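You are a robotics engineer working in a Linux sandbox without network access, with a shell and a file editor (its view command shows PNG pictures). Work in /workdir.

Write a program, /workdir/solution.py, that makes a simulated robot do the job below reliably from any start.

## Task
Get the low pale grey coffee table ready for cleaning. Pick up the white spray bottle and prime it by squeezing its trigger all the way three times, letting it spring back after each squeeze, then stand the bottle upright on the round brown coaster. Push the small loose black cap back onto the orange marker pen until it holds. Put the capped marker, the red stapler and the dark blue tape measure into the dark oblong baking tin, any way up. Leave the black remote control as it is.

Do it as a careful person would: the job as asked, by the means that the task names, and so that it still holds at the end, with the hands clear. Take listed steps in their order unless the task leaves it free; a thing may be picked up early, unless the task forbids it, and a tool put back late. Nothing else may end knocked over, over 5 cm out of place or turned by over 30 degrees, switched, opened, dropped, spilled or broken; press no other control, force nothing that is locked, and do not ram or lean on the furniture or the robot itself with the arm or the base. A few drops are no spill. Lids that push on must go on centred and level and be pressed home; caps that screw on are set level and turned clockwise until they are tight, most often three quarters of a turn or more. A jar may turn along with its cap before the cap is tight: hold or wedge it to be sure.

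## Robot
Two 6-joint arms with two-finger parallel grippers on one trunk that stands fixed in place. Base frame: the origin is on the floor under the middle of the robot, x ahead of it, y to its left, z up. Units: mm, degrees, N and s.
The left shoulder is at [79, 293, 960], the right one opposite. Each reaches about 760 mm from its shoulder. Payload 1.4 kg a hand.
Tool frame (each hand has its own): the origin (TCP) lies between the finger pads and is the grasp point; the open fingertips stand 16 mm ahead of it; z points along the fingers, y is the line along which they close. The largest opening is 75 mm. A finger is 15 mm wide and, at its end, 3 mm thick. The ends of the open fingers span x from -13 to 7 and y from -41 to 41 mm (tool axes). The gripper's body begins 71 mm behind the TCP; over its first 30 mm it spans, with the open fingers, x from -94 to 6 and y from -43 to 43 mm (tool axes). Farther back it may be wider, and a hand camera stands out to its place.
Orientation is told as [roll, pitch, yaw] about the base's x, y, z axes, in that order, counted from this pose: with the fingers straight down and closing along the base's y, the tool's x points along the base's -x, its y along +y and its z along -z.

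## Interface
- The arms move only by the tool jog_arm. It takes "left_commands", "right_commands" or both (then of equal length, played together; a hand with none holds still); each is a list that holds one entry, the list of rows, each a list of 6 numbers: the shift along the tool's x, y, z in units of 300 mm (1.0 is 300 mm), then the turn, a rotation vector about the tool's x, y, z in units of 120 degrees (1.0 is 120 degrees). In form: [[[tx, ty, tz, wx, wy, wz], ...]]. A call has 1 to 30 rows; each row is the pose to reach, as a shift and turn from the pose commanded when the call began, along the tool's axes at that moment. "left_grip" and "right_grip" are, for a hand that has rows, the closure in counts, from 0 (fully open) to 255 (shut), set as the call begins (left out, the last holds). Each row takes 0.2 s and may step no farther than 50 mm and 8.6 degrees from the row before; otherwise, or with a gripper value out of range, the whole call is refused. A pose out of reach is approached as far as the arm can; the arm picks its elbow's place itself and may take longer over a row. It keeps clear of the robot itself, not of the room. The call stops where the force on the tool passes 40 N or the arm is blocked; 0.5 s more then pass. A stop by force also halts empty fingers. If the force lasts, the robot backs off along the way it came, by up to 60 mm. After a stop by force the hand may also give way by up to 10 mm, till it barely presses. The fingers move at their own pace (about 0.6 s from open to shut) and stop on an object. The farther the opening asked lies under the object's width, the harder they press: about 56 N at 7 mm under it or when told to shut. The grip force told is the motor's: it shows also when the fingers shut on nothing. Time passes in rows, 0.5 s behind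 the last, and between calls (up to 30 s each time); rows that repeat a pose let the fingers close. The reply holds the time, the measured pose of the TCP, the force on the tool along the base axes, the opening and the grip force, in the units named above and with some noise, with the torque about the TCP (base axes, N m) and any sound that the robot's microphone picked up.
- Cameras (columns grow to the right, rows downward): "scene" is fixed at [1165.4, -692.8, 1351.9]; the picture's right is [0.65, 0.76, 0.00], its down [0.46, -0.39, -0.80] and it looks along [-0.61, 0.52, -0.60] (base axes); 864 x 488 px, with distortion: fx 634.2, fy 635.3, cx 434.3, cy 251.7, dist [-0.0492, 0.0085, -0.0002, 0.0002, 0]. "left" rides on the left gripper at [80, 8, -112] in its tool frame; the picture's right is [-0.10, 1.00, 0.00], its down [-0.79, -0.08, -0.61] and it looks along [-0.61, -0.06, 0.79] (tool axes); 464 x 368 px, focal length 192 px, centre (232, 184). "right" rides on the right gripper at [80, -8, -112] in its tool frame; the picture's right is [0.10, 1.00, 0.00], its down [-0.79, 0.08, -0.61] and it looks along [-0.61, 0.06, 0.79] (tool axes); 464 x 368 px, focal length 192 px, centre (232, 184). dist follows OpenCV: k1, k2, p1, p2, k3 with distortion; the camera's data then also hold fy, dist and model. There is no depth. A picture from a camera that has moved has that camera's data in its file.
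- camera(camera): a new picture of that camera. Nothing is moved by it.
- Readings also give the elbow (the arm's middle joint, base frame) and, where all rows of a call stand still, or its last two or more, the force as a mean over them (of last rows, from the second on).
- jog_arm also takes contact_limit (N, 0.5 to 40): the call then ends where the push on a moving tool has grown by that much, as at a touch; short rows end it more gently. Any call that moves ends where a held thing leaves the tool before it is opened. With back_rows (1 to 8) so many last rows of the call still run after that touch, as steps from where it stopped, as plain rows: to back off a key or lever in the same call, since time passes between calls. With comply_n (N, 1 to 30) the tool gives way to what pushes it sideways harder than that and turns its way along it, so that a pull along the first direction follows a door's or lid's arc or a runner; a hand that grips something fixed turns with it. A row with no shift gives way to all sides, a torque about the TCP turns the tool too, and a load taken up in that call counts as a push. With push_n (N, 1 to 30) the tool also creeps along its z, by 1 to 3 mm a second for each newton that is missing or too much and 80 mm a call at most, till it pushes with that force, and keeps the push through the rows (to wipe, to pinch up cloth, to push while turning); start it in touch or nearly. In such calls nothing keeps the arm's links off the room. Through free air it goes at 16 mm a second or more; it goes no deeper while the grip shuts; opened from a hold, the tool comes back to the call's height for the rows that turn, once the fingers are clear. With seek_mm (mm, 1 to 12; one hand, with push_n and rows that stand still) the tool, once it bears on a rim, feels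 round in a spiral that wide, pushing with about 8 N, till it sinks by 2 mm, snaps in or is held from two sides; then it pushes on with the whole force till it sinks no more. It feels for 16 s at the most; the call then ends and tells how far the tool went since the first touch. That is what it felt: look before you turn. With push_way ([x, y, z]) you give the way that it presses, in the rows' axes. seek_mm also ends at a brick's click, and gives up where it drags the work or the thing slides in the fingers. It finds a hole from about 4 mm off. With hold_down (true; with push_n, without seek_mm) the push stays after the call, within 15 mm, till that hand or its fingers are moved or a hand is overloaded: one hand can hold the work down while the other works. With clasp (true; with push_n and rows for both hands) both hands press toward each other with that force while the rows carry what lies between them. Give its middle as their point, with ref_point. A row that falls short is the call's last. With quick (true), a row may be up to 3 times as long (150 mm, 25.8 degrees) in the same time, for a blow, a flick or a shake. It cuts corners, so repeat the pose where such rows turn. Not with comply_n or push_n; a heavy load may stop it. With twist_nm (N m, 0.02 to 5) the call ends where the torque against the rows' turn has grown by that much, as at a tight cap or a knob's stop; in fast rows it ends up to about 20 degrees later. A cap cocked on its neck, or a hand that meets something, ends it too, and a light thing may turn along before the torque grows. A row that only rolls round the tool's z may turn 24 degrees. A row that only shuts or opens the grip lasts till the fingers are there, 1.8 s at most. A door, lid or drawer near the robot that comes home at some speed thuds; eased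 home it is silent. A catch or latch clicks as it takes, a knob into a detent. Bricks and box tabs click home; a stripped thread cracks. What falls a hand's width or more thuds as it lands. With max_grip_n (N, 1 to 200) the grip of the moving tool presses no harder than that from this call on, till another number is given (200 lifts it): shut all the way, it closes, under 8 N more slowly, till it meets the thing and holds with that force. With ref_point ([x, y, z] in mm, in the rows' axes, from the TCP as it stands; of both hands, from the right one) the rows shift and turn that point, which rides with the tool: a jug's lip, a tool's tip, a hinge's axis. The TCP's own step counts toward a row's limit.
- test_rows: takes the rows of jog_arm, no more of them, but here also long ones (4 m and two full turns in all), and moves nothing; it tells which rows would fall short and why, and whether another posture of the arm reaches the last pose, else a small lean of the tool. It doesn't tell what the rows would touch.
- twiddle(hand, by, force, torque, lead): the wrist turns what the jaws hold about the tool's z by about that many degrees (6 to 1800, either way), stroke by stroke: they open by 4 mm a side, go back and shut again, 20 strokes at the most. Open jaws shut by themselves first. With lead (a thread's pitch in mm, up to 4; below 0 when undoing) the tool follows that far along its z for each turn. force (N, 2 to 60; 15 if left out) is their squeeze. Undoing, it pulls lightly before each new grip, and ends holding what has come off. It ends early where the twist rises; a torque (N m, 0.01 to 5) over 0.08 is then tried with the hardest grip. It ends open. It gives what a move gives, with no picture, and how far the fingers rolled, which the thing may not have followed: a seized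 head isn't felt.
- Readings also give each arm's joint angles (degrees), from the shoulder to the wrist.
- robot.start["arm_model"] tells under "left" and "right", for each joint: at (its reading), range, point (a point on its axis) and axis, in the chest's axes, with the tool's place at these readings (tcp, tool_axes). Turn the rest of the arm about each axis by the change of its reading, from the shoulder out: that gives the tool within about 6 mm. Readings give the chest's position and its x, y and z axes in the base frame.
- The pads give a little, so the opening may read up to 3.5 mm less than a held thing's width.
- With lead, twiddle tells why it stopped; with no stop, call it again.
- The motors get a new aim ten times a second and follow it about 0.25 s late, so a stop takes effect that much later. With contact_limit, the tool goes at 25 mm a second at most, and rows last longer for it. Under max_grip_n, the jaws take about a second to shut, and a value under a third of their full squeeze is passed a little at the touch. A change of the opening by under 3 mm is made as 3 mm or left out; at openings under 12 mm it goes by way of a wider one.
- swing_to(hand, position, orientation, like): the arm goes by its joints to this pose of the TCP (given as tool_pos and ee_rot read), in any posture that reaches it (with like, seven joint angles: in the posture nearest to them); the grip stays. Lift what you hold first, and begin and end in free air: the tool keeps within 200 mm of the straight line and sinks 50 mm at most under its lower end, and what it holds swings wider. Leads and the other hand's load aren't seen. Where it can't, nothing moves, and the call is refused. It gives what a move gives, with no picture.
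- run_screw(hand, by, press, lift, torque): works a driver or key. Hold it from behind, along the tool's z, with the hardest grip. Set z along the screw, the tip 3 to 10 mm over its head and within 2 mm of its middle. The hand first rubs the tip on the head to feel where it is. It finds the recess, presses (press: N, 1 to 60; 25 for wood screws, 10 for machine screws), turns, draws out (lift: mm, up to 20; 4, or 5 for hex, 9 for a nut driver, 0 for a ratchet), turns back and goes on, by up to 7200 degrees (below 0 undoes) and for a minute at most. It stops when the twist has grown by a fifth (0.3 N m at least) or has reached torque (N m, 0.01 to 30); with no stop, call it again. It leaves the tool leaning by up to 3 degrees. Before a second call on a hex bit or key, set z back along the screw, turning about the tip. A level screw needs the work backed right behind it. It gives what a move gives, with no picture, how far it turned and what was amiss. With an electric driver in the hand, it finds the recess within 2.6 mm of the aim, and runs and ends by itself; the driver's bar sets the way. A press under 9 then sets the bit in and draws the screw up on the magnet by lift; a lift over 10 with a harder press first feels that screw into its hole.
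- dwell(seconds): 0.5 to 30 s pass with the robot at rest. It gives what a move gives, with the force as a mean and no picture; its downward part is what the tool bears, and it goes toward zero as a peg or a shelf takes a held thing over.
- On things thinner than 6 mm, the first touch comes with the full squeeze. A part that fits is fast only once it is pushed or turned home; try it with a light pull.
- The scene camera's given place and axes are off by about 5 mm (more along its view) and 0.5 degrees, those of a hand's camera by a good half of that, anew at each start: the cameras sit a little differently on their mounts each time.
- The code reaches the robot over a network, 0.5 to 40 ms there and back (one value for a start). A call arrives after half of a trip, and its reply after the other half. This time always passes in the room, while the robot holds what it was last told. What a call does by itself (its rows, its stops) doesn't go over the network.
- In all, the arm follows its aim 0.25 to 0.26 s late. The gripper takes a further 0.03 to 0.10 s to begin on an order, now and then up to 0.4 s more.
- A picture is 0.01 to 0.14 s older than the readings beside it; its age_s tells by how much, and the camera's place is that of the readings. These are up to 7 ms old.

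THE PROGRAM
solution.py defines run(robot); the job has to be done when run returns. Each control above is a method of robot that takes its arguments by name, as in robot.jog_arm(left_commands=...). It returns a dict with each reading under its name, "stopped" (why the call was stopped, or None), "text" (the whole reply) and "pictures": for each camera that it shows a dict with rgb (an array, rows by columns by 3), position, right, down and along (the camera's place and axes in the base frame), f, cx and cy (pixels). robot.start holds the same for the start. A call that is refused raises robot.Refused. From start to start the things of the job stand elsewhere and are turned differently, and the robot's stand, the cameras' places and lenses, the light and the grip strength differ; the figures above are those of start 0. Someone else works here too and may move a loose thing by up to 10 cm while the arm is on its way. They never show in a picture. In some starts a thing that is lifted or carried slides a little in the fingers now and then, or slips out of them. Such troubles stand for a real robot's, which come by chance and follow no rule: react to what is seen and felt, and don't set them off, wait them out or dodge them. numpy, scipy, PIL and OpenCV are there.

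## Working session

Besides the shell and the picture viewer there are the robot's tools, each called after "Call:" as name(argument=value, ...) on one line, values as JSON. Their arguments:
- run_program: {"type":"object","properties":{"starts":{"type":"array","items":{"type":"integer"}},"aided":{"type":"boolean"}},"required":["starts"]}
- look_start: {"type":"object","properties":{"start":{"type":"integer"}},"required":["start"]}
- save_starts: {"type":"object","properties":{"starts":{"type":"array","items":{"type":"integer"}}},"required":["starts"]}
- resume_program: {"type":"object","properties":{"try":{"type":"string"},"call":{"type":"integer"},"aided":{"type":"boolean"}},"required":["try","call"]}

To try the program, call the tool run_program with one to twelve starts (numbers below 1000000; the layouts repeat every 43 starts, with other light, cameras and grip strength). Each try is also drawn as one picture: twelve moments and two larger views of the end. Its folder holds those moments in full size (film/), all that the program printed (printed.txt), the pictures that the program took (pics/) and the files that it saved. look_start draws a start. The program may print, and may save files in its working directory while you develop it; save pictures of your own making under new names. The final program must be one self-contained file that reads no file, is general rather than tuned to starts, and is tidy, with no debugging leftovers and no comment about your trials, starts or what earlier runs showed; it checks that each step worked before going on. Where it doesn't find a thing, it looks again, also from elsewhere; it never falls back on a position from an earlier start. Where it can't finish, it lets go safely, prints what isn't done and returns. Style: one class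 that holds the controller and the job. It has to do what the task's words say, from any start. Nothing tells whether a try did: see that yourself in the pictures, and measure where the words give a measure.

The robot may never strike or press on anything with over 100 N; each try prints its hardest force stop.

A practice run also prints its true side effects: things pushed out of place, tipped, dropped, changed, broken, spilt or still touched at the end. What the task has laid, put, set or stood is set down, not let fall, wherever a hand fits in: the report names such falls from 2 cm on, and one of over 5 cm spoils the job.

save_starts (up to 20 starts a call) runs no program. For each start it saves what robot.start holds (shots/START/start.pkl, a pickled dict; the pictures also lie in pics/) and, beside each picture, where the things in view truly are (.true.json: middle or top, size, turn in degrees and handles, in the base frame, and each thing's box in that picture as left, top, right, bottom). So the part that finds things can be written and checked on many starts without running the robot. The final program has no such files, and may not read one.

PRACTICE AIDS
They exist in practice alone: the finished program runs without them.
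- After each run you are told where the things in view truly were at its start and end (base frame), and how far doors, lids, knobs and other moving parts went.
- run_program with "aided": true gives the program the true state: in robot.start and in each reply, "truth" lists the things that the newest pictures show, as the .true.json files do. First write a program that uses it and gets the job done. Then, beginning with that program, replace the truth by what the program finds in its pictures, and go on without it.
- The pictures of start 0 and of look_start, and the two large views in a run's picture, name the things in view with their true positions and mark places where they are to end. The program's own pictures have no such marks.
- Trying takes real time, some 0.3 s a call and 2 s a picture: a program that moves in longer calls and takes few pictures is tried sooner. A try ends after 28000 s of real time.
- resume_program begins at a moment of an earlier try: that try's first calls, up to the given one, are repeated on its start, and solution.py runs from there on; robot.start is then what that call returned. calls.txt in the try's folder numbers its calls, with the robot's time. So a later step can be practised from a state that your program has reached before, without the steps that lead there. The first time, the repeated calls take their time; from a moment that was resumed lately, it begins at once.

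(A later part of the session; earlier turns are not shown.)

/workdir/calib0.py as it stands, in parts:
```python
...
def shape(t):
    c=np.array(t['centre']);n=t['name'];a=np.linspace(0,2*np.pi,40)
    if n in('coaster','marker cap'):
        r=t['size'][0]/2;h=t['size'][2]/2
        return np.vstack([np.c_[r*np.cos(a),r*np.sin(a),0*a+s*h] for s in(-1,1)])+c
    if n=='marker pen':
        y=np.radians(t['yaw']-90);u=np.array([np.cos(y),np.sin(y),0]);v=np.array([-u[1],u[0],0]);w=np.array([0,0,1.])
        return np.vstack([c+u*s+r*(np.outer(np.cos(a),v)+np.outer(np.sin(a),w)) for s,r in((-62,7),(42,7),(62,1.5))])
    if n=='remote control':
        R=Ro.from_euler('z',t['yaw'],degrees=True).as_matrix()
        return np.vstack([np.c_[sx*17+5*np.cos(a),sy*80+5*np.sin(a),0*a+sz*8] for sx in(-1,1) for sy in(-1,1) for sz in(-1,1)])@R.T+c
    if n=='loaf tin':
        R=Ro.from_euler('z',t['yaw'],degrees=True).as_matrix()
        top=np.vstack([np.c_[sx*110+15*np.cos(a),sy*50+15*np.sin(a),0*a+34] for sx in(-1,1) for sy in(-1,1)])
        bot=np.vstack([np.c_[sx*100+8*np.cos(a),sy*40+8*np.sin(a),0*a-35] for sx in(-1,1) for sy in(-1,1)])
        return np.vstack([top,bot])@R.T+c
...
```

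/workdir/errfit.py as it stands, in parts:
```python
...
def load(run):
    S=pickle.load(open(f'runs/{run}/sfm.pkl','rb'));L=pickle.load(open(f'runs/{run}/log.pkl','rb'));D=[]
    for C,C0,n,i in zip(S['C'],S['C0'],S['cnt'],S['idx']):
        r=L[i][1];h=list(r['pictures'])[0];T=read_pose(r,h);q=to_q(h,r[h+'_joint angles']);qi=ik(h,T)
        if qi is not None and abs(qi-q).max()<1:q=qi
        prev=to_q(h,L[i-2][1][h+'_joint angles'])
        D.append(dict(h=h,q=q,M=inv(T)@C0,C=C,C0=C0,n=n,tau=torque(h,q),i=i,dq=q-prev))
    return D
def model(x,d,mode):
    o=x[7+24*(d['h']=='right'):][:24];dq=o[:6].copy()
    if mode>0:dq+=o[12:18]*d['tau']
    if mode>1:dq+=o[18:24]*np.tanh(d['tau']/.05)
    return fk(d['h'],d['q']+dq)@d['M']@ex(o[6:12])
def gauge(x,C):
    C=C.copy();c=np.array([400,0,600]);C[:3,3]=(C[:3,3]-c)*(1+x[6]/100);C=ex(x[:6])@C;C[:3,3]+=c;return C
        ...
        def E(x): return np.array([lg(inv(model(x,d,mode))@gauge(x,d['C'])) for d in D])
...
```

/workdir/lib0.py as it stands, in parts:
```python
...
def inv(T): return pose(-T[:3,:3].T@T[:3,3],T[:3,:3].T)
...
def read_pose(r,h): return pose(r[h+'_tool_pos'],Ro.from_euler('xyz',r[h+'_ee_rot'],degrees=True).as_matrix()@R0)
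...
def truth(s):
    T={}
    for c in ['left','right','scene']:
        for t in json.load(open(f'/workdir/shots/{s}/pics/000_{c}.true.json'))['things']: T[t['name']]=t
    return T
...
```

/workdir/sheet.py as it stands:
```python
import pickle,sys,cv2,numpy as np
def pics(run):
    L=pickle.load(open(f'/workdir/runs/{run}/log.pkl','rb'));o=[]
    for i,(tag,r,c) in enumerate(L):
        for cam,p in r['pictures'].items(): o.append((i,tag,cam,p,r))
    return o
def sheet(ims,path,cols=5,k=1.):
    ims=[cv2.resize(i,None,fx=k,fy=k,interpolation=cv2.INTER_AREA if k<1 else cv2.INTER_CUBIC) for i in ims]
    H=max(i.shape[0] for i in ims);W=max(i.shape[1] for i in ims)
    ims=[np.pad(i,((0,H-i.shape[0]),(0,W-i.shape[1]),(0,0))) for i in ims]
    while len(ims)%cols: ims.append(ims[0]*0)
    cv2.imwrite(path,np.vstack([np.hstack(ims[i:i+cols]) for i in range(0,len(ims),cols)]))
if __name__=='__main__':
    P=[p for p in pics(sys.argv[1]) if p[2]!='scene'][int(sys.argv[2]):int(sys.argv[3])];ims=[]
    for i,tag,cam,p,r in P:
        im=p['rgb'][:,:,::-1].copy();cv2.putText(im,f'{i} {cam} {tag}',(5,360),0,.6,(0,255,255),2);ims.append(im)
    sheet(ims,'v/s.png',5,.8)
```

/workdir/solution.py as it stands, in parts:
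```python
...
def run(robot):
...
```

View /workdir/v/s.png

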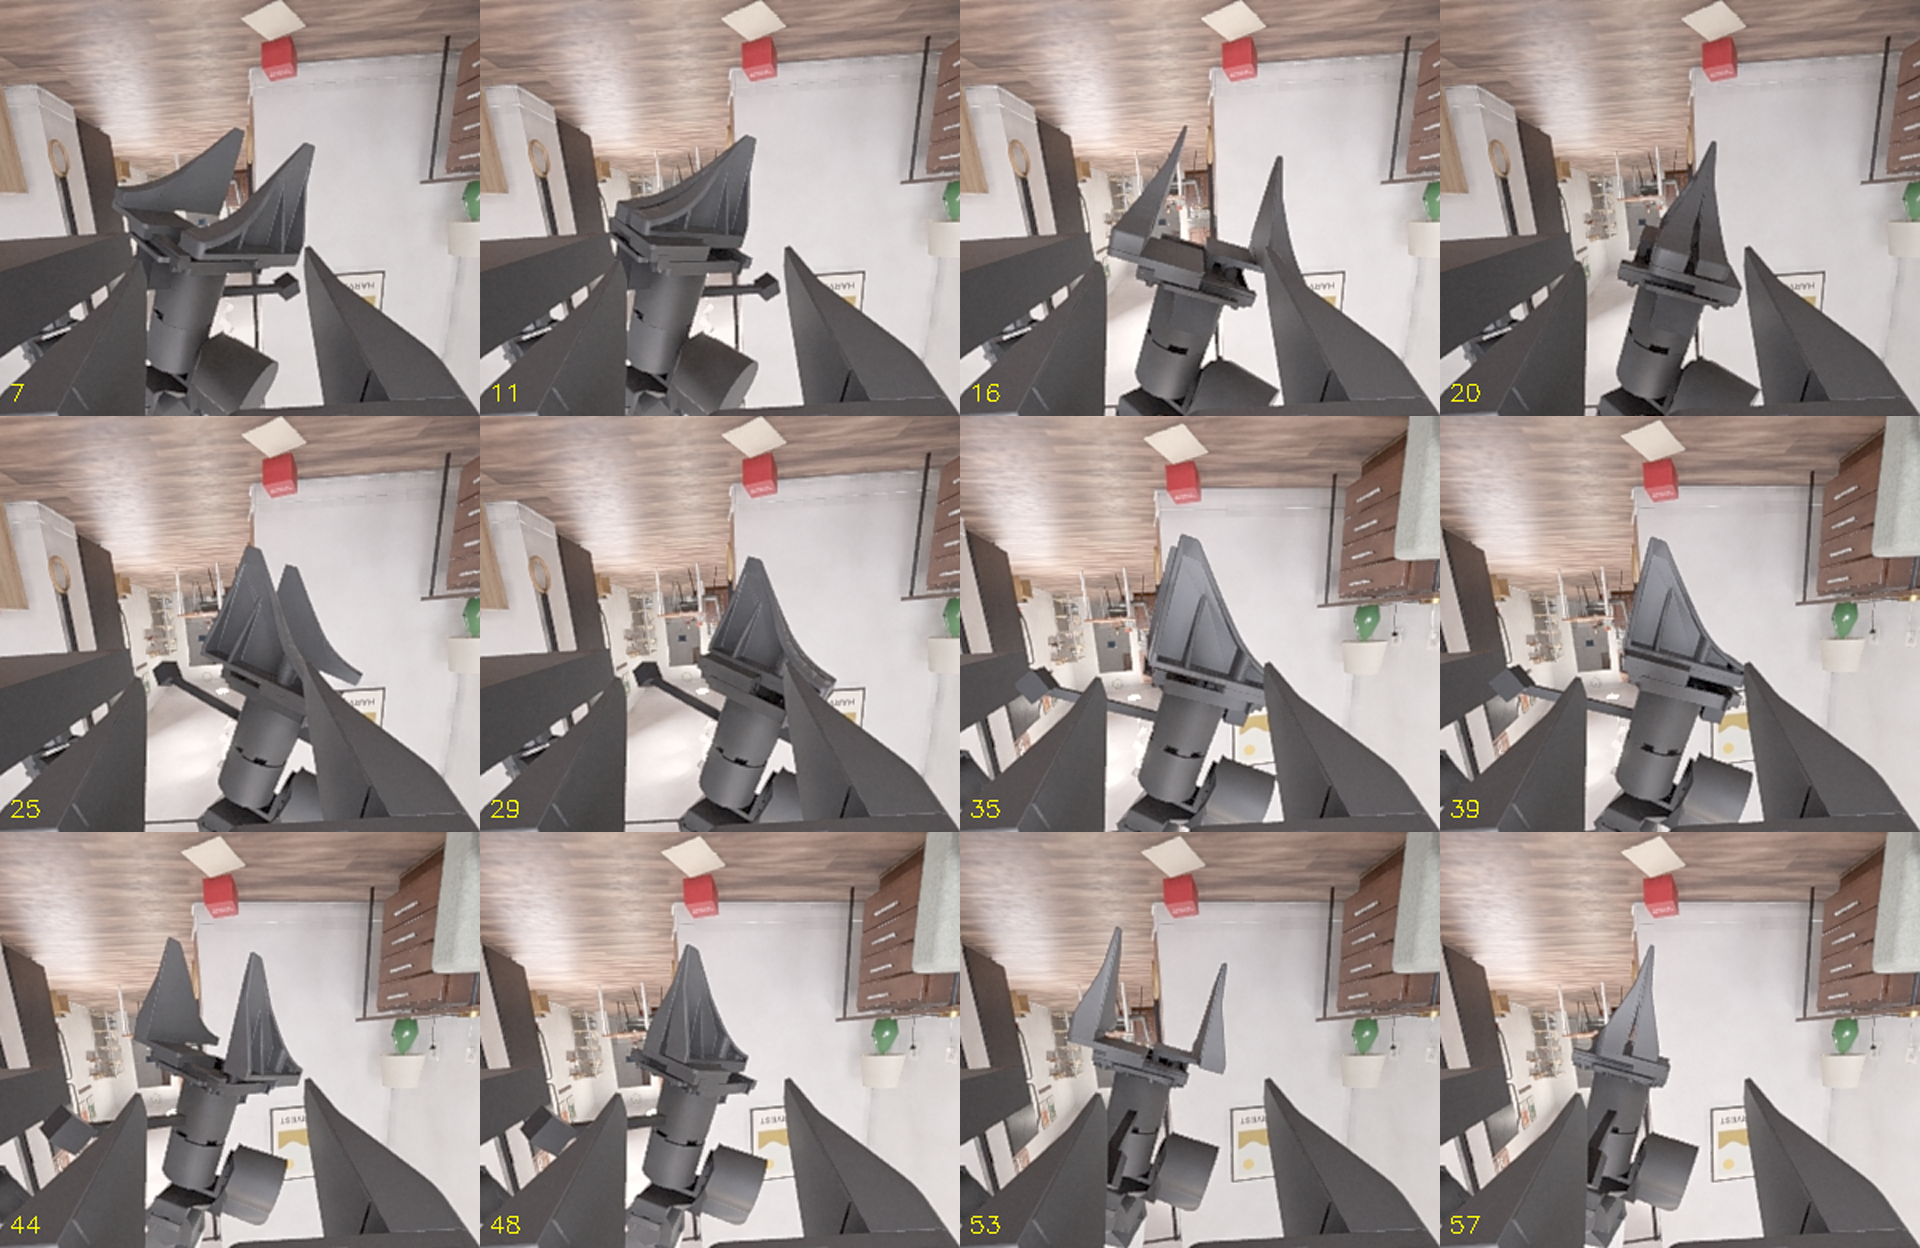

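```bash
cd /workdir; python3 - <<'E'
from sheet import *
from lib0 import *
ims=[]
def cut(run,idx,name,w):
    s=int(run.split('start')[1]);T=truth(s);S=pickle.load(open(f'runs/{run}/sfm.pkl','rb'))
    out=[]
    for i,tag,cam,p,r in pics(run):
        if tag==name:
            C=S['C0'][S['idx'].index(i)];c=(inv(C)@[*T[name]['centre'],1])[:3];u=c[:2]/c[2]*p['f']+[232,184]
            im=cv2.getRectSubPix(p['rgb'][:,:,::-1].copy(),(w,w),tuple(map(float,u)));im=cv2.resize(im,(310,310),interpolation=cv2.INTER_CUBIC);cv2.putText(im,f'{s}:{i}',(5,20),0,.6,(0,255,255),1);out.append(im)
    return out
ims=cut('005_start5',0,'spray bottle trigger',130)[:6]+cut('005_start2',0,'spray bottle trigger',130)[2:]+cut('005_start5',0,'stapler',150)+cut('005_start5',0,'tape measure',100)+cut('005_start5',0,'marker cap',70)
sheet(ims,'v/s.png',6,1)
E
```

```text
(no output)
```

View /workdir/v/s.png

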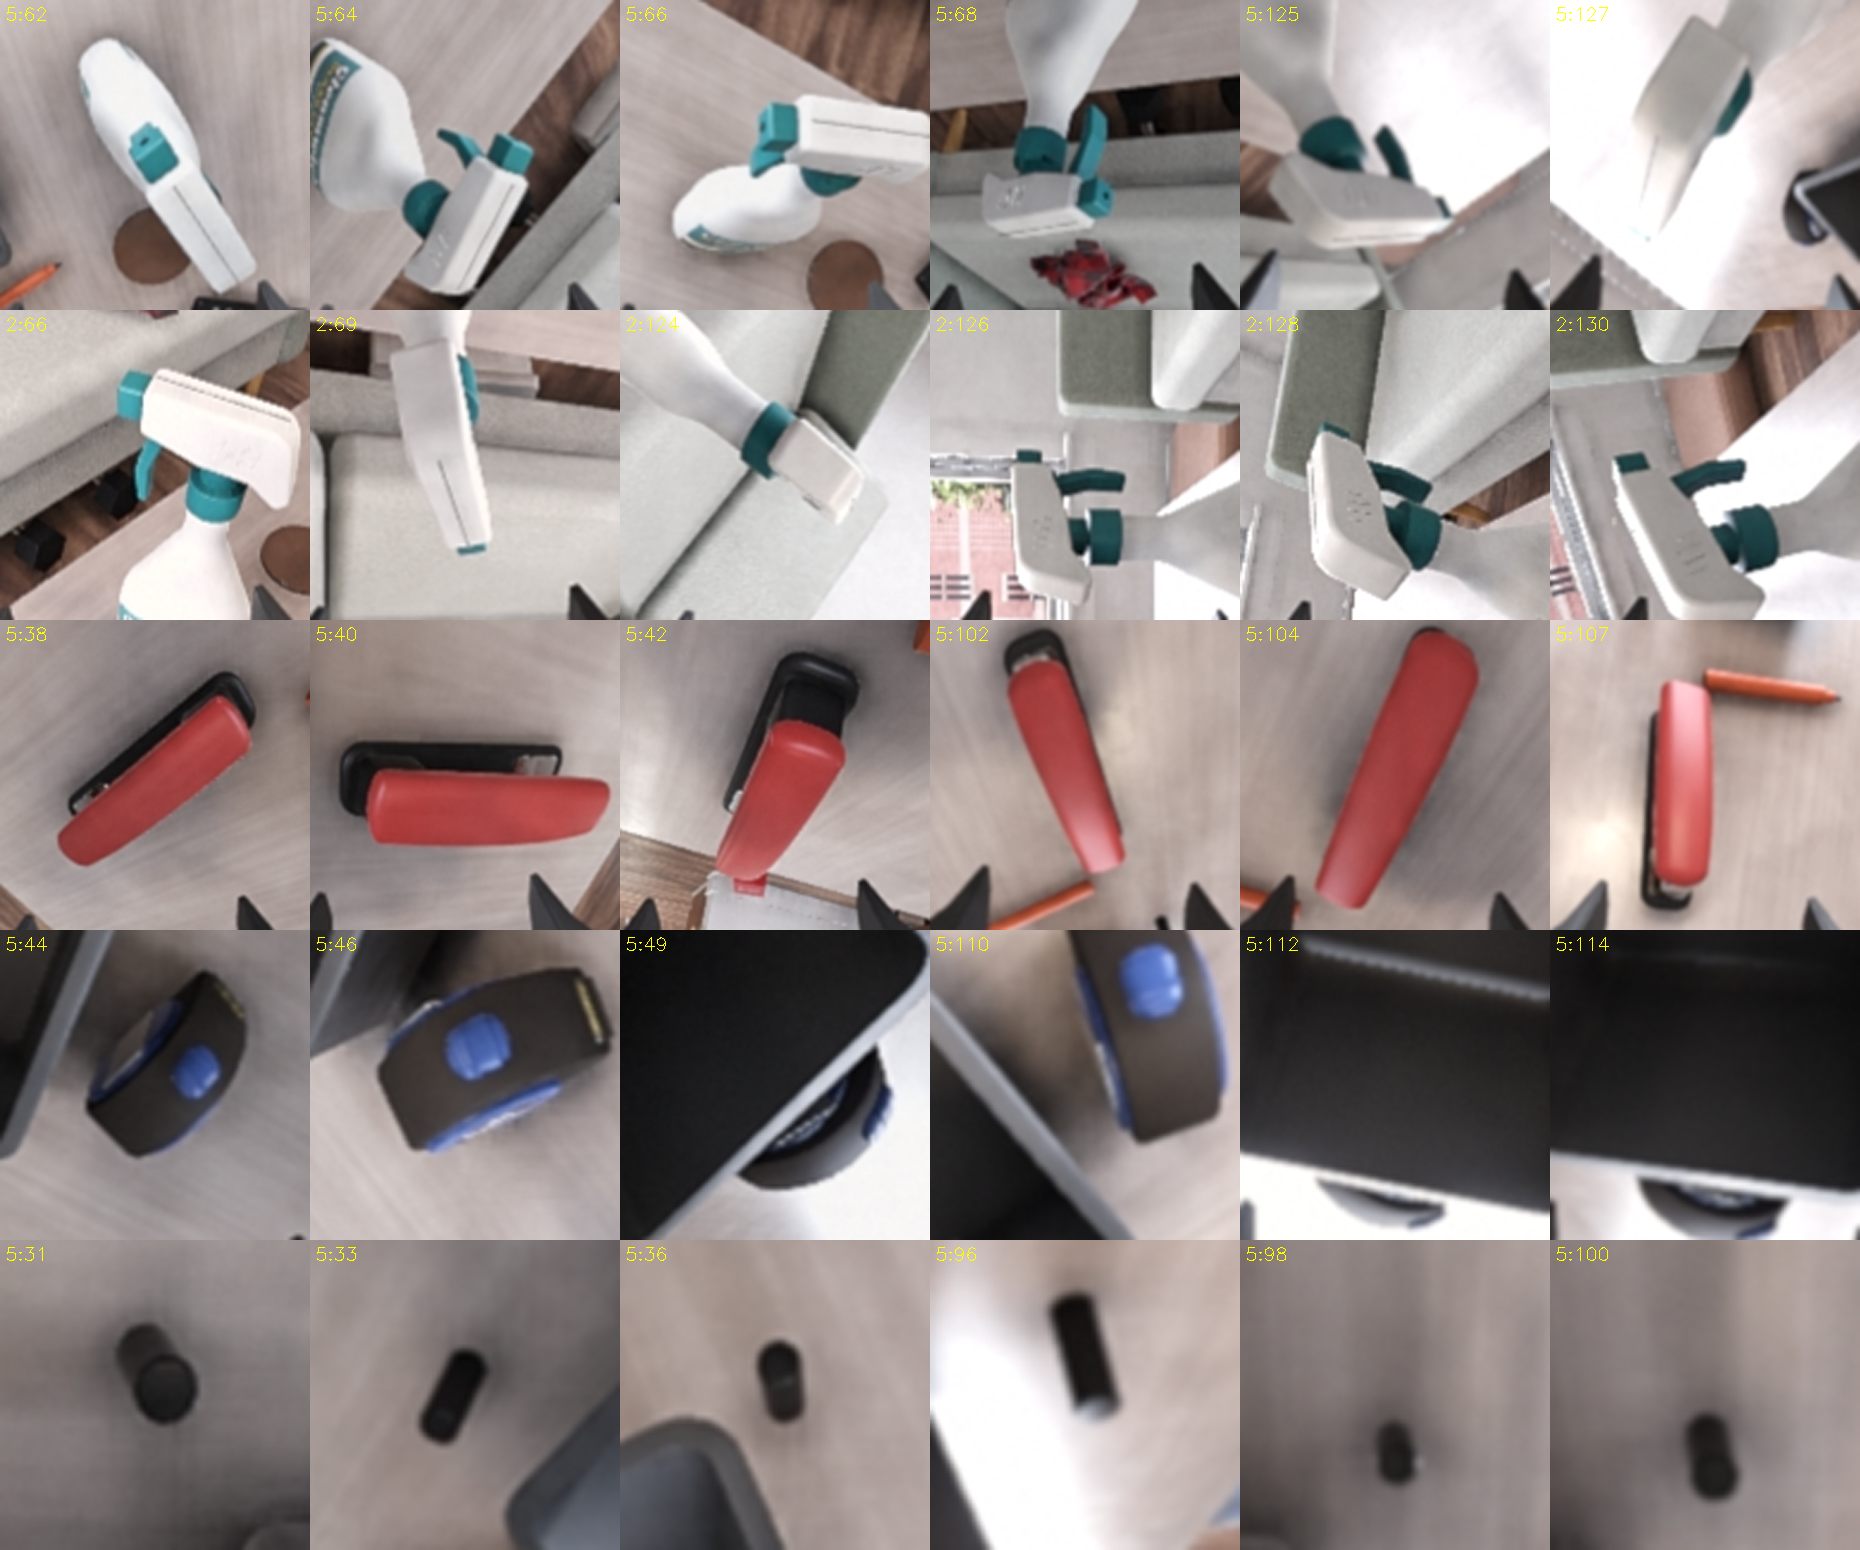

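```bash
cd /workdir; cat > colstat.py <<'E'
import pickle,json,numpy as np,cv2
import matplotlib
E
python3 - <<'E'
import pickle,json,numpy as np,cv2
np.set_printoptions(precision=2,suppress=True,linewidth=170)
D={}
for s in range(30):
  d=pickle.load(open(f'/workdir/shots/{s}/start.pkl','rb'))
  for c in('scene','left','right'):
    im=d['pictures'][c]['rgb'].astype(np.float32);T={t['name']:t for t in json.load(open(f'/workdir/shots/{s}/pics/000_{c}.true.json'))['things']}
    lg=np.log(im+8);f=np.dstack([lg[...,0]-lg[...,1],lg[...,1]-lg[...,2],im.mean(2)])
    for n in('coaster','marker pen','marker cap','loaf tin','stapler arm'):
      if n in T and 'box' in T[n]:
        l,t,r,b=T[n]['box']
        if l<6 or t<6 or r>im.shape[1]-6 or b>im.shape[0]-6 or(c!='scene' and b>160): continue
        ring=np.concatenate([f[t-6,l:r],f[b+5,l:r],f[t:b,l-6],f[t:b,r+5]]);bg=np.median(ring,0);v=f[(t+b)//2,(l+r)//2]
        D.setdefault(n,[]).append([v[0]-bg[0],v[1]-bg[1],v[2]/bg[2],v[2]]);D.setdefault('table',[]).append([*bg,0])
    if c=='scene':
        l,t,r,b=T['spray bottle trigger']['box'];p=f[t:b,l:r].reshape(-1,3)
        if len(p):v=p[np.argsort(p[:,0])[len(p)//8]];D.setdefault('teal',[]).append([*v,0])
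        l,t,r,b=T['tape measure']['box'] if 'tape measure' in T else(0,0,0,0);p=f[t:b,l:r].reshape(-1,3)
        if len(p):v=p[np.argsort(p[:,1])[len(p)//25]];D.setdefault('blue',[]).append([*v,0])
for n,v in D.items():
    print(n,len(v));print(np.percentile(v,[0,5,25,50,75,95,100],axis=0).T)
E
```

```text
coaster 33
[[  0.04   0.08   0.1    0.16   0.2    0.26   0.33]
 [ -0.02   0.02   0.05   0.08   0.13   0.18   0.2 ]
 [  0.42   0.45   0.5    0.56   0.64   0.77   0.85]
 [ 51.    70.    80.    90.   107.33 141.87 156.33]]
table 254
[[ -0.11   0.01   0.06   0.08   0.11   0.15   0.2 ]
 [ -0.08  -0.01   0.01   0.03   0.05   0.08   0.11]
 [ 85.33 115.26 135.33 149.67 165.08 200.12 250.17]
 [  0.     0.     0.     0.     0.     0.     0.  ]]
marker pen 74
[[  0.41   0.46   0.53   0.56   0.63   0.68   0.73]
 [  0.15   0.21   0.25   0.31   0.35   0.42   0.51]
 [  0.42   0.57   0.72   0.79   0.85   0.98   1.04]
 [ 65.    85.22 105.   118.   127.58 148.88 173.  ]]
marker cap 73
[[ -0.12  -0.1   -0.04  -0.01   0.02   0.07   0.11]
 [ -0.09  -0.07  -0.05  -0.     0.02   0.05   0.08]
 [  0.09   0.11   0.14   0.17   0.46   0.6    0.68]
 [  9.67  14.07  18.    26.33  81.   110.93 139.67]]
loaf tin 32
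[[ -0.08  -0.06  -0.04  -0.01  -0.     0.05   0.09]
 [ -0.13  -0.09  -0.05  -0.02   0.     0.01   0.02]
 [  0.15   0.18   0.31   0.34   0.41   0.54   1.84]
 [ 17.    28.85  39.75  50.67  58.67  89.35 249.  ]]
stapler arm 42
[[  0.5    0.52   0.68   0.73   0.78   0.83   0.84]
 [ -0.04  -0.04  -0.02  -0.     0.01   0.02   0.05]
 [  0.53   0.56   0.68   0.75   0.81   0.97   1.04]
 [ 60.    75.18  95.33 106.83 119.33 144.47 164.33]]
teal 30
[[ -0.93  -0.87  -0.77  -0.71  -0.63  -0.5   -0.43]
 [ -0.19  -0.12  -0.08  -0.06  -0.03  -0.01   0.02]
 [ 39.67  44.1   51.75  63.    73.    92.88 132.33]
 [  0.     0.     0.     0.     0.     0.     0.  ]]
blue 30
[[ -0.25  -0.23  -0.2   -0.15  -0.1   -0.01   0.  ]
 [ -0.51  -0.51  -0.48  -0.44  -0.38  -0.26  -0.22]
 [ 14.    25.95  44.58  59.17  74.08 117.47 135.33]
 [  0.     0.     0.     0.     0.     0.     0.  ]]
```

```bash
cd /workdir; mkdir -p src; cat > src/a_geometry.py <<'E'
import itertools
from collections import namedtuple
from types import SimpleNamespace

import cv2
import numpy as np
from scipy.ndimage import maximum_filter
from scipy.spatial import ConvexHull
from scipy.spatial.transform import Rotation

# Lengths are in mm, angles in degrees. A pose is a 4 x 4 matrix; a twist is a
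# small motion in a pose's own axes: rotation vector first, then shift.

X, Y, Z = np.eye(3)
RAD = np.pi / 180


def unit(v):
    return v / np.linalg.norm(v, axis=-1, keepdims=True)


def skew(v):
    return np.array([[0, -v[2], v[1]], [v[2], 0, -v[0]], [-v[1], v[0], 0.0]])


def shift(x=0.0, y=0.0, z=0.0):
    pose = np.eye(4)
    pose[:3, 3] = x, y, z
    return pose


def turn(axis, angle):
    """The pose turned by an angle about a unit axis."""
    k, pose = skew(axis), np.eye(4)
    pose[:3, :3] += np.sin(angle * RAD) * k + (1 - np.cos(angle * RAD)) * k @ k
    return pose


def from_twist(twist):
    angle = np.linalg.norm(twist[:3])
    return shift(*twist[3:]) @ turn(np.array(twist[:3]) / (angle or 1), angle)


def to_twist(pose):
    return np.r_[Rotation.from_matrix(pose[:3, :3]).as_rotvec() / RAD, pose[:3, 3]]


def inverse(pose):
    back = np.eye(4)
    back[:3, :3] = pose[:3, :3].T
    back[:3, 3] = -pose[:3, 3] @ pose[:3, :3]
    return back


def carry(pose, points):
    return np.asarray(points) @ pose[:3, :3].T + pose[:3, 3]


def apart(a, b):
    """The distance and the angle between two poses."""
    cosine = (np.sum(a[:3, :3] * b[:3, :3]) - 1) / 2
    return np.linalg.norm(a[:3, 3] - b[:3, 3]), np.arccos(np.clip(cosine, -1, 1)) / RAD


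def lever(frame, body):
    """Maps a twist of a frame to the twist of a body that rides on it."""
    seen = inverse(body) @ frame
    matrix = np.zeros((6, 6))
    matrix[:3, :3] = matrix[3:, 3:] = seen[:3, :3]
    matrix[3:, :3] = skew(seen[:3, 3]) @ seen[:3, :3] * RAD
    return matrix


def heading(v):
    return np.arctan2(v[1], v[0]) / RAD


def wrap(angle):
    return (angle + 180) % 360 - 180


def ramp(value, zero, one):
    return np.clip((value - zero) / (one - zero), 0, 1)


E
cat > src/b_arm.py <<'E'
# The arms. Joints: base yaw, shoulder, elbow and wrist pitch, wrist yaw, roll.

SIDE = {"left": 1, "right": -1}
OTHER = {"left": "right", "right": "left"}
LINKS = [((0, 0, 0), 2), ((20, 0, 0), 1), ((0, 0, 264), 1),
         ((-60, 0, 245), 1), ((0, 0, 74), 0), ((0, 0, 0), 2)]
WRIST_TO_TCP = np.array([44, 0, 166.3])
LOWEST = np.array([-110, -84, 18, -84, -80, -114])
HIGHEST = np.array([110, 114, 160, 84, 80, 114])
FINGERS_DOWN = turn(Y, 180)


def arm_base(hand):
    return np.array([60, 300 * SIDE[hand], 960.0])


def link_poses(hand, joints):
    """The poses of the six links, and last of the tool."""
    poses = [shift(*arm_base(hand))]
    for (offset, axis), angle in zip(LINKS, joints):
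        step = turn((X, Y, Z)[axis], angle)
        step[:3, 3] = offset
        poses.append(poses[-1] @ step)
    return poses[1:] + [poses[-1] @ shift(*WRIST_TO_TCP)]


def tool_at(hand, joints):
    return link_poses(hand, joints)[-1]


def joints_for(hand, tool):
    """The elbow-up joint angles for a tool pose; None if it is out of reach."""
    wrist = carry(tool, -WRIST_TO_TCP) - arm_base(hand)
    yaw = heading(wrist)
    axes = (turn(Z, -yaw) @ tool)[:3, :3]
    pitch = np.arctan2(axes[0, 2], axes[2, 2])
    out = np.hypot(*wrist[:2]) - 20 - 74 * np.sin(pitch)
    up = wrist[2] - 74 * np.cos(pitch)
    upper, fore = 264, np.hypot(60, 245)
    cosine = (out**2 + up**2 - upper**2 - fore**2) / (2 * upper * fore)
    if abs(cosine) > 1:
        return None
    bend = np.arccos(cosine)
    shoulder = np.arctan2(out, up) - np.arctan2(fore * np.sin(bend), upper + fore * cosine)
    elbow = bend + np.arctan2(60, 245)
    joints = wrap(np.array([yaw * RAD, shoulder, elbow, pitch - shoulder - elbow,
                            np.arcsin(np.clip(-axes[1, 2], -1, 1)),
                            np.arctan2(axes[1, 0], axes[1, 1])]) / RAD)
    return joints if np.all((LOWEST <= joints) & (joints <= HIGHEST)) else None


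E
cat > shapes0.py <<'E'
Part = namedtuple("Part", "colour points planes")
def solid(colour, *point_sets):
    points = np.vstack(point_sets)
    hull = ConvexHull(points)
    return Part(colour, points[hull.vertices], np.unique(hull.equations.round(4), axis=0))
def ring(z, long, wide=None, corner=None, x=0):
    wide = wide or long
    corner = corner or wide
    angles = np.arange(7.5, 360, 15) * RAD
    cos, sin = np.cos(angles), np.sin(angles)
    return np.c_[x + np.sign(cos) * (long - corner) + corner * cos,
                 np.sign(sin) * (wide - corner) + corner * sin, z + 0 * cos]
def slab(half, *profile):
    return np.array([(x, y, z) for x, z in profile for y in (-half, half)], float)
E
cat > anchor.py <<'E'
# anchors the SfM result of a run to the true places: fits gauge + kinematic errors with simple landmarks
import sys,pickle,numpy as np,cv2
for f in('src/a_geometry.py','src/b_arm.py','shapes0.py'): exec(open(f).read())
import errfit as E,lib0 as B
from scipy.optimize import least_squares
def blob(im,u,kind,w):
    lg=np.log(im.astype(np.float32)+8);a=lg[...,0]-lg[...,1];b=lg[...,1]-lg[...,2];L=im.mean(2)
    x,y=int(u[0]),int(u[1])
    if not(w<x<463-w and w<y<150):return
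    win=np.s_[y-w:y+w,x-w:x+w]
    m={'marker pen':(a>.38)&(b>.18),'marker cap':L<.55*np.median(L[win]),'coaster':(a+b>.12+np.median((a+b)[win]))&(a<.45)}[kind][win].astype(np.uint8)
    n,lab,st,c=cv2.connectedComponentsWithStats(m)
    ok=[i for i in range(1,n) if st[i,4]>12 and st[i,0]>0 and st[i,1]>0 and st[i,0]+st[i,2]<2*w and st[i,1]+st[i,3]<2*w]
    if len(ok)==1:return c[ok[0]]+[x-w,y-w]+.5,st[ok[0],4]
def pts(t):
    c=np.array(t['centre']);n=t['name']
    if n=='marker pen': return carry(shift(*c)@turn(Z,t['yaw'])@turn(X,90),np.vstack([ring(-62,7),ring(42,7),ring(53,5)]))
    return np.vstack([ring(s*t['size'][2]/2,t['size'][0]/2) for s in(-1,1)])+c
def cen(C,P,f):
    c=carry(inverse(C),P);h=cv2.convexHull((c[:,:2]/c[:,2:]*f+[232,184]).astype(np.float32));m=cv2.moments(h);return np.array([m['m10'],m['m01']])/m['m00'],m['m00'],c[:,2].min(),np.ptp(h[:,0],axis=0).max()
for run in sys.argv[1:]:
    T=B.truth(int(run.split('start')[1]));L=pickle.load(open(f'runs/{run}/log.pkl','rb'));A=E.load(run);D=[d for d in A if d['n']>=28];obs=[]
    if 'start1' in run:A=[d for d in A if d['i']<116]
    for d in A:
        p=L[d['i']][1]['pictures'][d['h']]
        for n in('marker pen','marker cap','coaster'):
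            P=pts(T[n]);u,ar,z,w=cen(d['C0'],P,p['f'])
            if z>80:
                o=blob(p['rgb'],u,n,int(w/2+22))
                if o and .7<o[1]/ar<1.4:obs.append((d,P,o[0],p['f']))
    pr=np.r_[[5]*3,[30]*3,5,([3]*6+[.3]*3+[3]*3+[.3]*6+[.2]*6)*2]
    def R2(x): return np.array([cen(E.model(x,d,2),P,f)[0]-u for d,P,u,f in obs])
    def R1(x): return np.array([E.lg(B.inv(E.model(x,d,2))@E.gauge(x,d['C'])) for d in D])
    r=least_squares(lambda x:np.r_[(R1(x)/[.2,.2,.2,3,3,3]).ravel(),R2(x).ravel()/.6,x/pr],np.zeros(55),loss='soft_l1',diff_step=1e-3,x_scale=pr,jac=lambda x:np.array([(F(x+e*.01)-F(x-e*.01))/.02 for e in np.eye(55)]).T if (F:=lambda x:np.r_[(R1(x)/[.2,.2,.2,3,3,3]).ravel(),R2(x).ravel()/.6,x/pr]) else 0,max_nfev=12)
    print(run,len(obs),np.median(abs(R2(r.x)),0)*1.48,np.median(abs(R1(r.x)),0)*1.48)
    for k in(0,1): o=r.x[7+24*k:][:24];print('   off',o[:6],'mount',o[6:12],'flex',o[12:18],'play',o[18:])
    pickle.dump(dict(x=r.x,C={d['i']:E.model(r.x,d,2) for d in A}),open(f'runs/{run}/anchor.pkl','wb'))
E
time python3 anchor.py 005_start2 005_start5 005_start1
```

```text
005_start2 38 [0.78 0.89] [0.38 0.44 0.34 2.72 3.2  3.32]
   off [ 0.15 -0.75 -1.34  2.65 -0.74 -0.76] mount [ 0.01  0.08  0.02  1.05 -0.6   6.04] flex [ 0.    0.09 -0.16  0.29 -0.13  0.01] play [ 0.   -0.   -0.01  0.24 -0.17  0.05]
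   off [ 0.06  1.13  0.17 -0.97  2.24  0.39] mount [ 0.47 -0.09  0.01 -4.64 -1.91 -5.26] flex [-0.   -0.12  0.14 -0.07  0.02  0.02] play [ 0.    0.    0.   -0.01 -0.16  0.2 ]
005_start5 29 [0.81 1.03] [0.11 0.28 0.2  2.61 1.66 1.88]
   off [ 0.57 -0.95  0.91 -1.36  0.1  -0.44] mount [-0.12  0.09  0.09 -1.32  0.83 -1.87] flex [ 0.    0.08 -0.01  0.49  0.06  0.01] play [ 0.   -0.    0.    0.07 -0.02  0.07]
   off [-1.35 -1.83 -2.26  4.99 -0.81 -4.46] mount [ 0.1   0.46  0.21 -0.16 -2.23  2.72] flex [ 0.    0.21 -0.15  0.66 -3.18  0.  ] play [ 0.   -0.01  0.33  0.09 -0.09  0.02]
005_start1 26 [0.97 1.27] [0.19 0.19 0.21 2.   1.86 2.2 ]
   off [ 1.45 -0.16  0.19 -0.22  2.47 -2.8 ] mount [ 0.13 -0.04 -0.09  0.37  3.54 -9.16] flex [-0.    0.06 -0.01 -0.01  0.17  0.01] play [-0.   -0.    0.04  0.25  0.03  0.14]
   off [ 0.18 -0.75  1.14 -2.58 -0.79 -1.01] mount [ 0.08 -0.17 -0.12 -0.51  0.27 -6.79] flex [-0.    0.04  0.06  0.21  0.09  0.02] play [ 0.   -0.    0.    0.05  0.14  0.21]
real	0m27.824s
user	0m30.657s
sys	0m0.300s
```

```bash
cd /workdir; python3 - <<'E'
from lib0 import *
for s in range(0,12):
    d=pickle.load(open(f'shots/{s}/start.pkl','rb'))
    o=[]
    for h in SIDE:
        p=d['pictures'][h];C=pose(p['position'],np.c_[p['right'],p['down'],p['along']]);M=inv(read_pose(d,h))@C
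        o+=[p['f'],p['cx'],p['cy'],M[:3,3],M[:3,2],p.get('dist')]
    p=d['pictures']['scene']
    print(s,*o,p['f'],p.get('fy'),p['cx'],p['cy'],p.get('dist'),p['rgb'].shape)
E
```

```text
0 191.5 232.0 184.0 [  81.13    7.19 -111.25] [-0.61 -0.06  0.79] None 191.5 232.0 184.0 [  80.02   -7.45 -112.25] [-0.61  0.06  0.79] None 634.2 635.3 434.3 251.7 [-0.05  0.01 -0.    0.    0.  ] (488, 864, 3)
1 191.5 232.0 184.0 [  79.62    9.19 -110.99] [-0.61 -0.06  0.79] None 191.5 232.0 184.0 [  79.79   -7.92 -112.18] [-0.61  0.06  0.79] None 593.2 594.2 434.3 251.7 [-0.05  0.01 -0.    0.    0.  ] (488, 864, 3)
2 191.5 232.0 184.0 [  81.35    8.25 -111.29] [-0.61 -0.06  0.79] None 191.5 232.0 184.0 [  80.04   -7.7  -112.18] [-0.61  0.06  0.79] None 634.2 635.3 434.3 251.7 [-0.05  0.01 -0.    0.    0.  ] (488, 864, 3)
3 191.5 232.0 184.0 [  80.77    7.16 -111.28] [-0.61 -0.06  0.79] None 191.5 232.0 184.0 [  79.99   -7.55 -111.74] [-0.61  0.06  0.79] None 634.2 635.3 434.3 251.7 [-0.05  0.01 -0.    0.    0.  ] (488, 864, 3)
4 191.5 232.0 184.0 [  78.77    8.32 -111.18] [-0.61 -0.06  0.79] None 191.5 232.0 184.0 [  80.11   -7.89 -111.74] [-0.61  0.06  0.79] None 536.9 537.7 434.3 251.7 [-0.05  0.01 -0.    0.    0.  ] (488, 864, 3)
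5 191.5 232.0 184.0 [  80.74    8.54 -111.22] [-0.61 -0.06  0.79] None 191.5 232.0 184.0 [  80.22   -7.53 -112.16] [-0.61  0.06  0.79] None 634.2 635.3 434.3 251.7 [-0.05  0.01 -0.    0.    0.  ] (488, 864, 3)
6 191.5 232.0 184.0 [  80.32    6.55 -111.1 ] [-0.61 -0.06  0.79] None 191.5 232.0 184.0 [  80.22   -7.56 -111.77] [-0.61  0.06  0.79] None 621.8 622.8 434.3 251.7 [-0.05  0.01 -0.    0.    0.  ] (488, 864, 3)
7 191.5 232.0 184.0 [  81.29    7.72 -110.93] [-0.61 -0.06  0.79] None 191.5 232.0 184.0 [  79.65   -7.71 -111.87] [-0.61  0.06  0.79] None 634.2 635.3 434.3 251.7 [-0.05  0.01 -0.    0.    0.  ] (488, 864, 3)
8 191.5 232.0 184.0 [  80.03    9.28 -111.21] [-0.61 -0.06  0.79] None 191.5 232.0 184.0 [  79.92   -8.03 -111.71] [-0.61  0.06  0.79] None 631.7 632.7 434.3 251.7 [-0.05  0.01 -0.    0.    0.  ] (488, 864, 3)
9 191.5 232.0 184.0 [  81.03    8.74 -111.38] [-0.61 -0.06  0.79] None 191.5 232.0 184.0 [  79.92   -8.39 -111.89] [-0.61  0.06  0.79] None 523.8 524.6 434.3 251.7 [-0.05  0.01 -0.    0.    0.  ] (488, 864, 3)
10 191.5 232.0 184.0 [  80.93    6.67 -110.92] [-0.61 -0.06  0.79] None 191.5 232.0 184.0 [  79.85   -7.42 -111.96] [-0.61  0.06  0.79] None 506.3 507.2 434.3 251.7 [-0.05  0.01 -0.    0.    0.  ] (488, 864, 3)
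11 191.5 232.0 184.0 [  80.79    6.31 -111.08] [-0.61 -0.06  0.79] None 191.5 232.0 184.0 [  79.99   -7.76 -111.86] [-0.61  0.06  0.79] None 634.2 635.3 434.3 251.7 [-0.05  0.01 -0.    0.    0.  ] (488, 864, 3)
```

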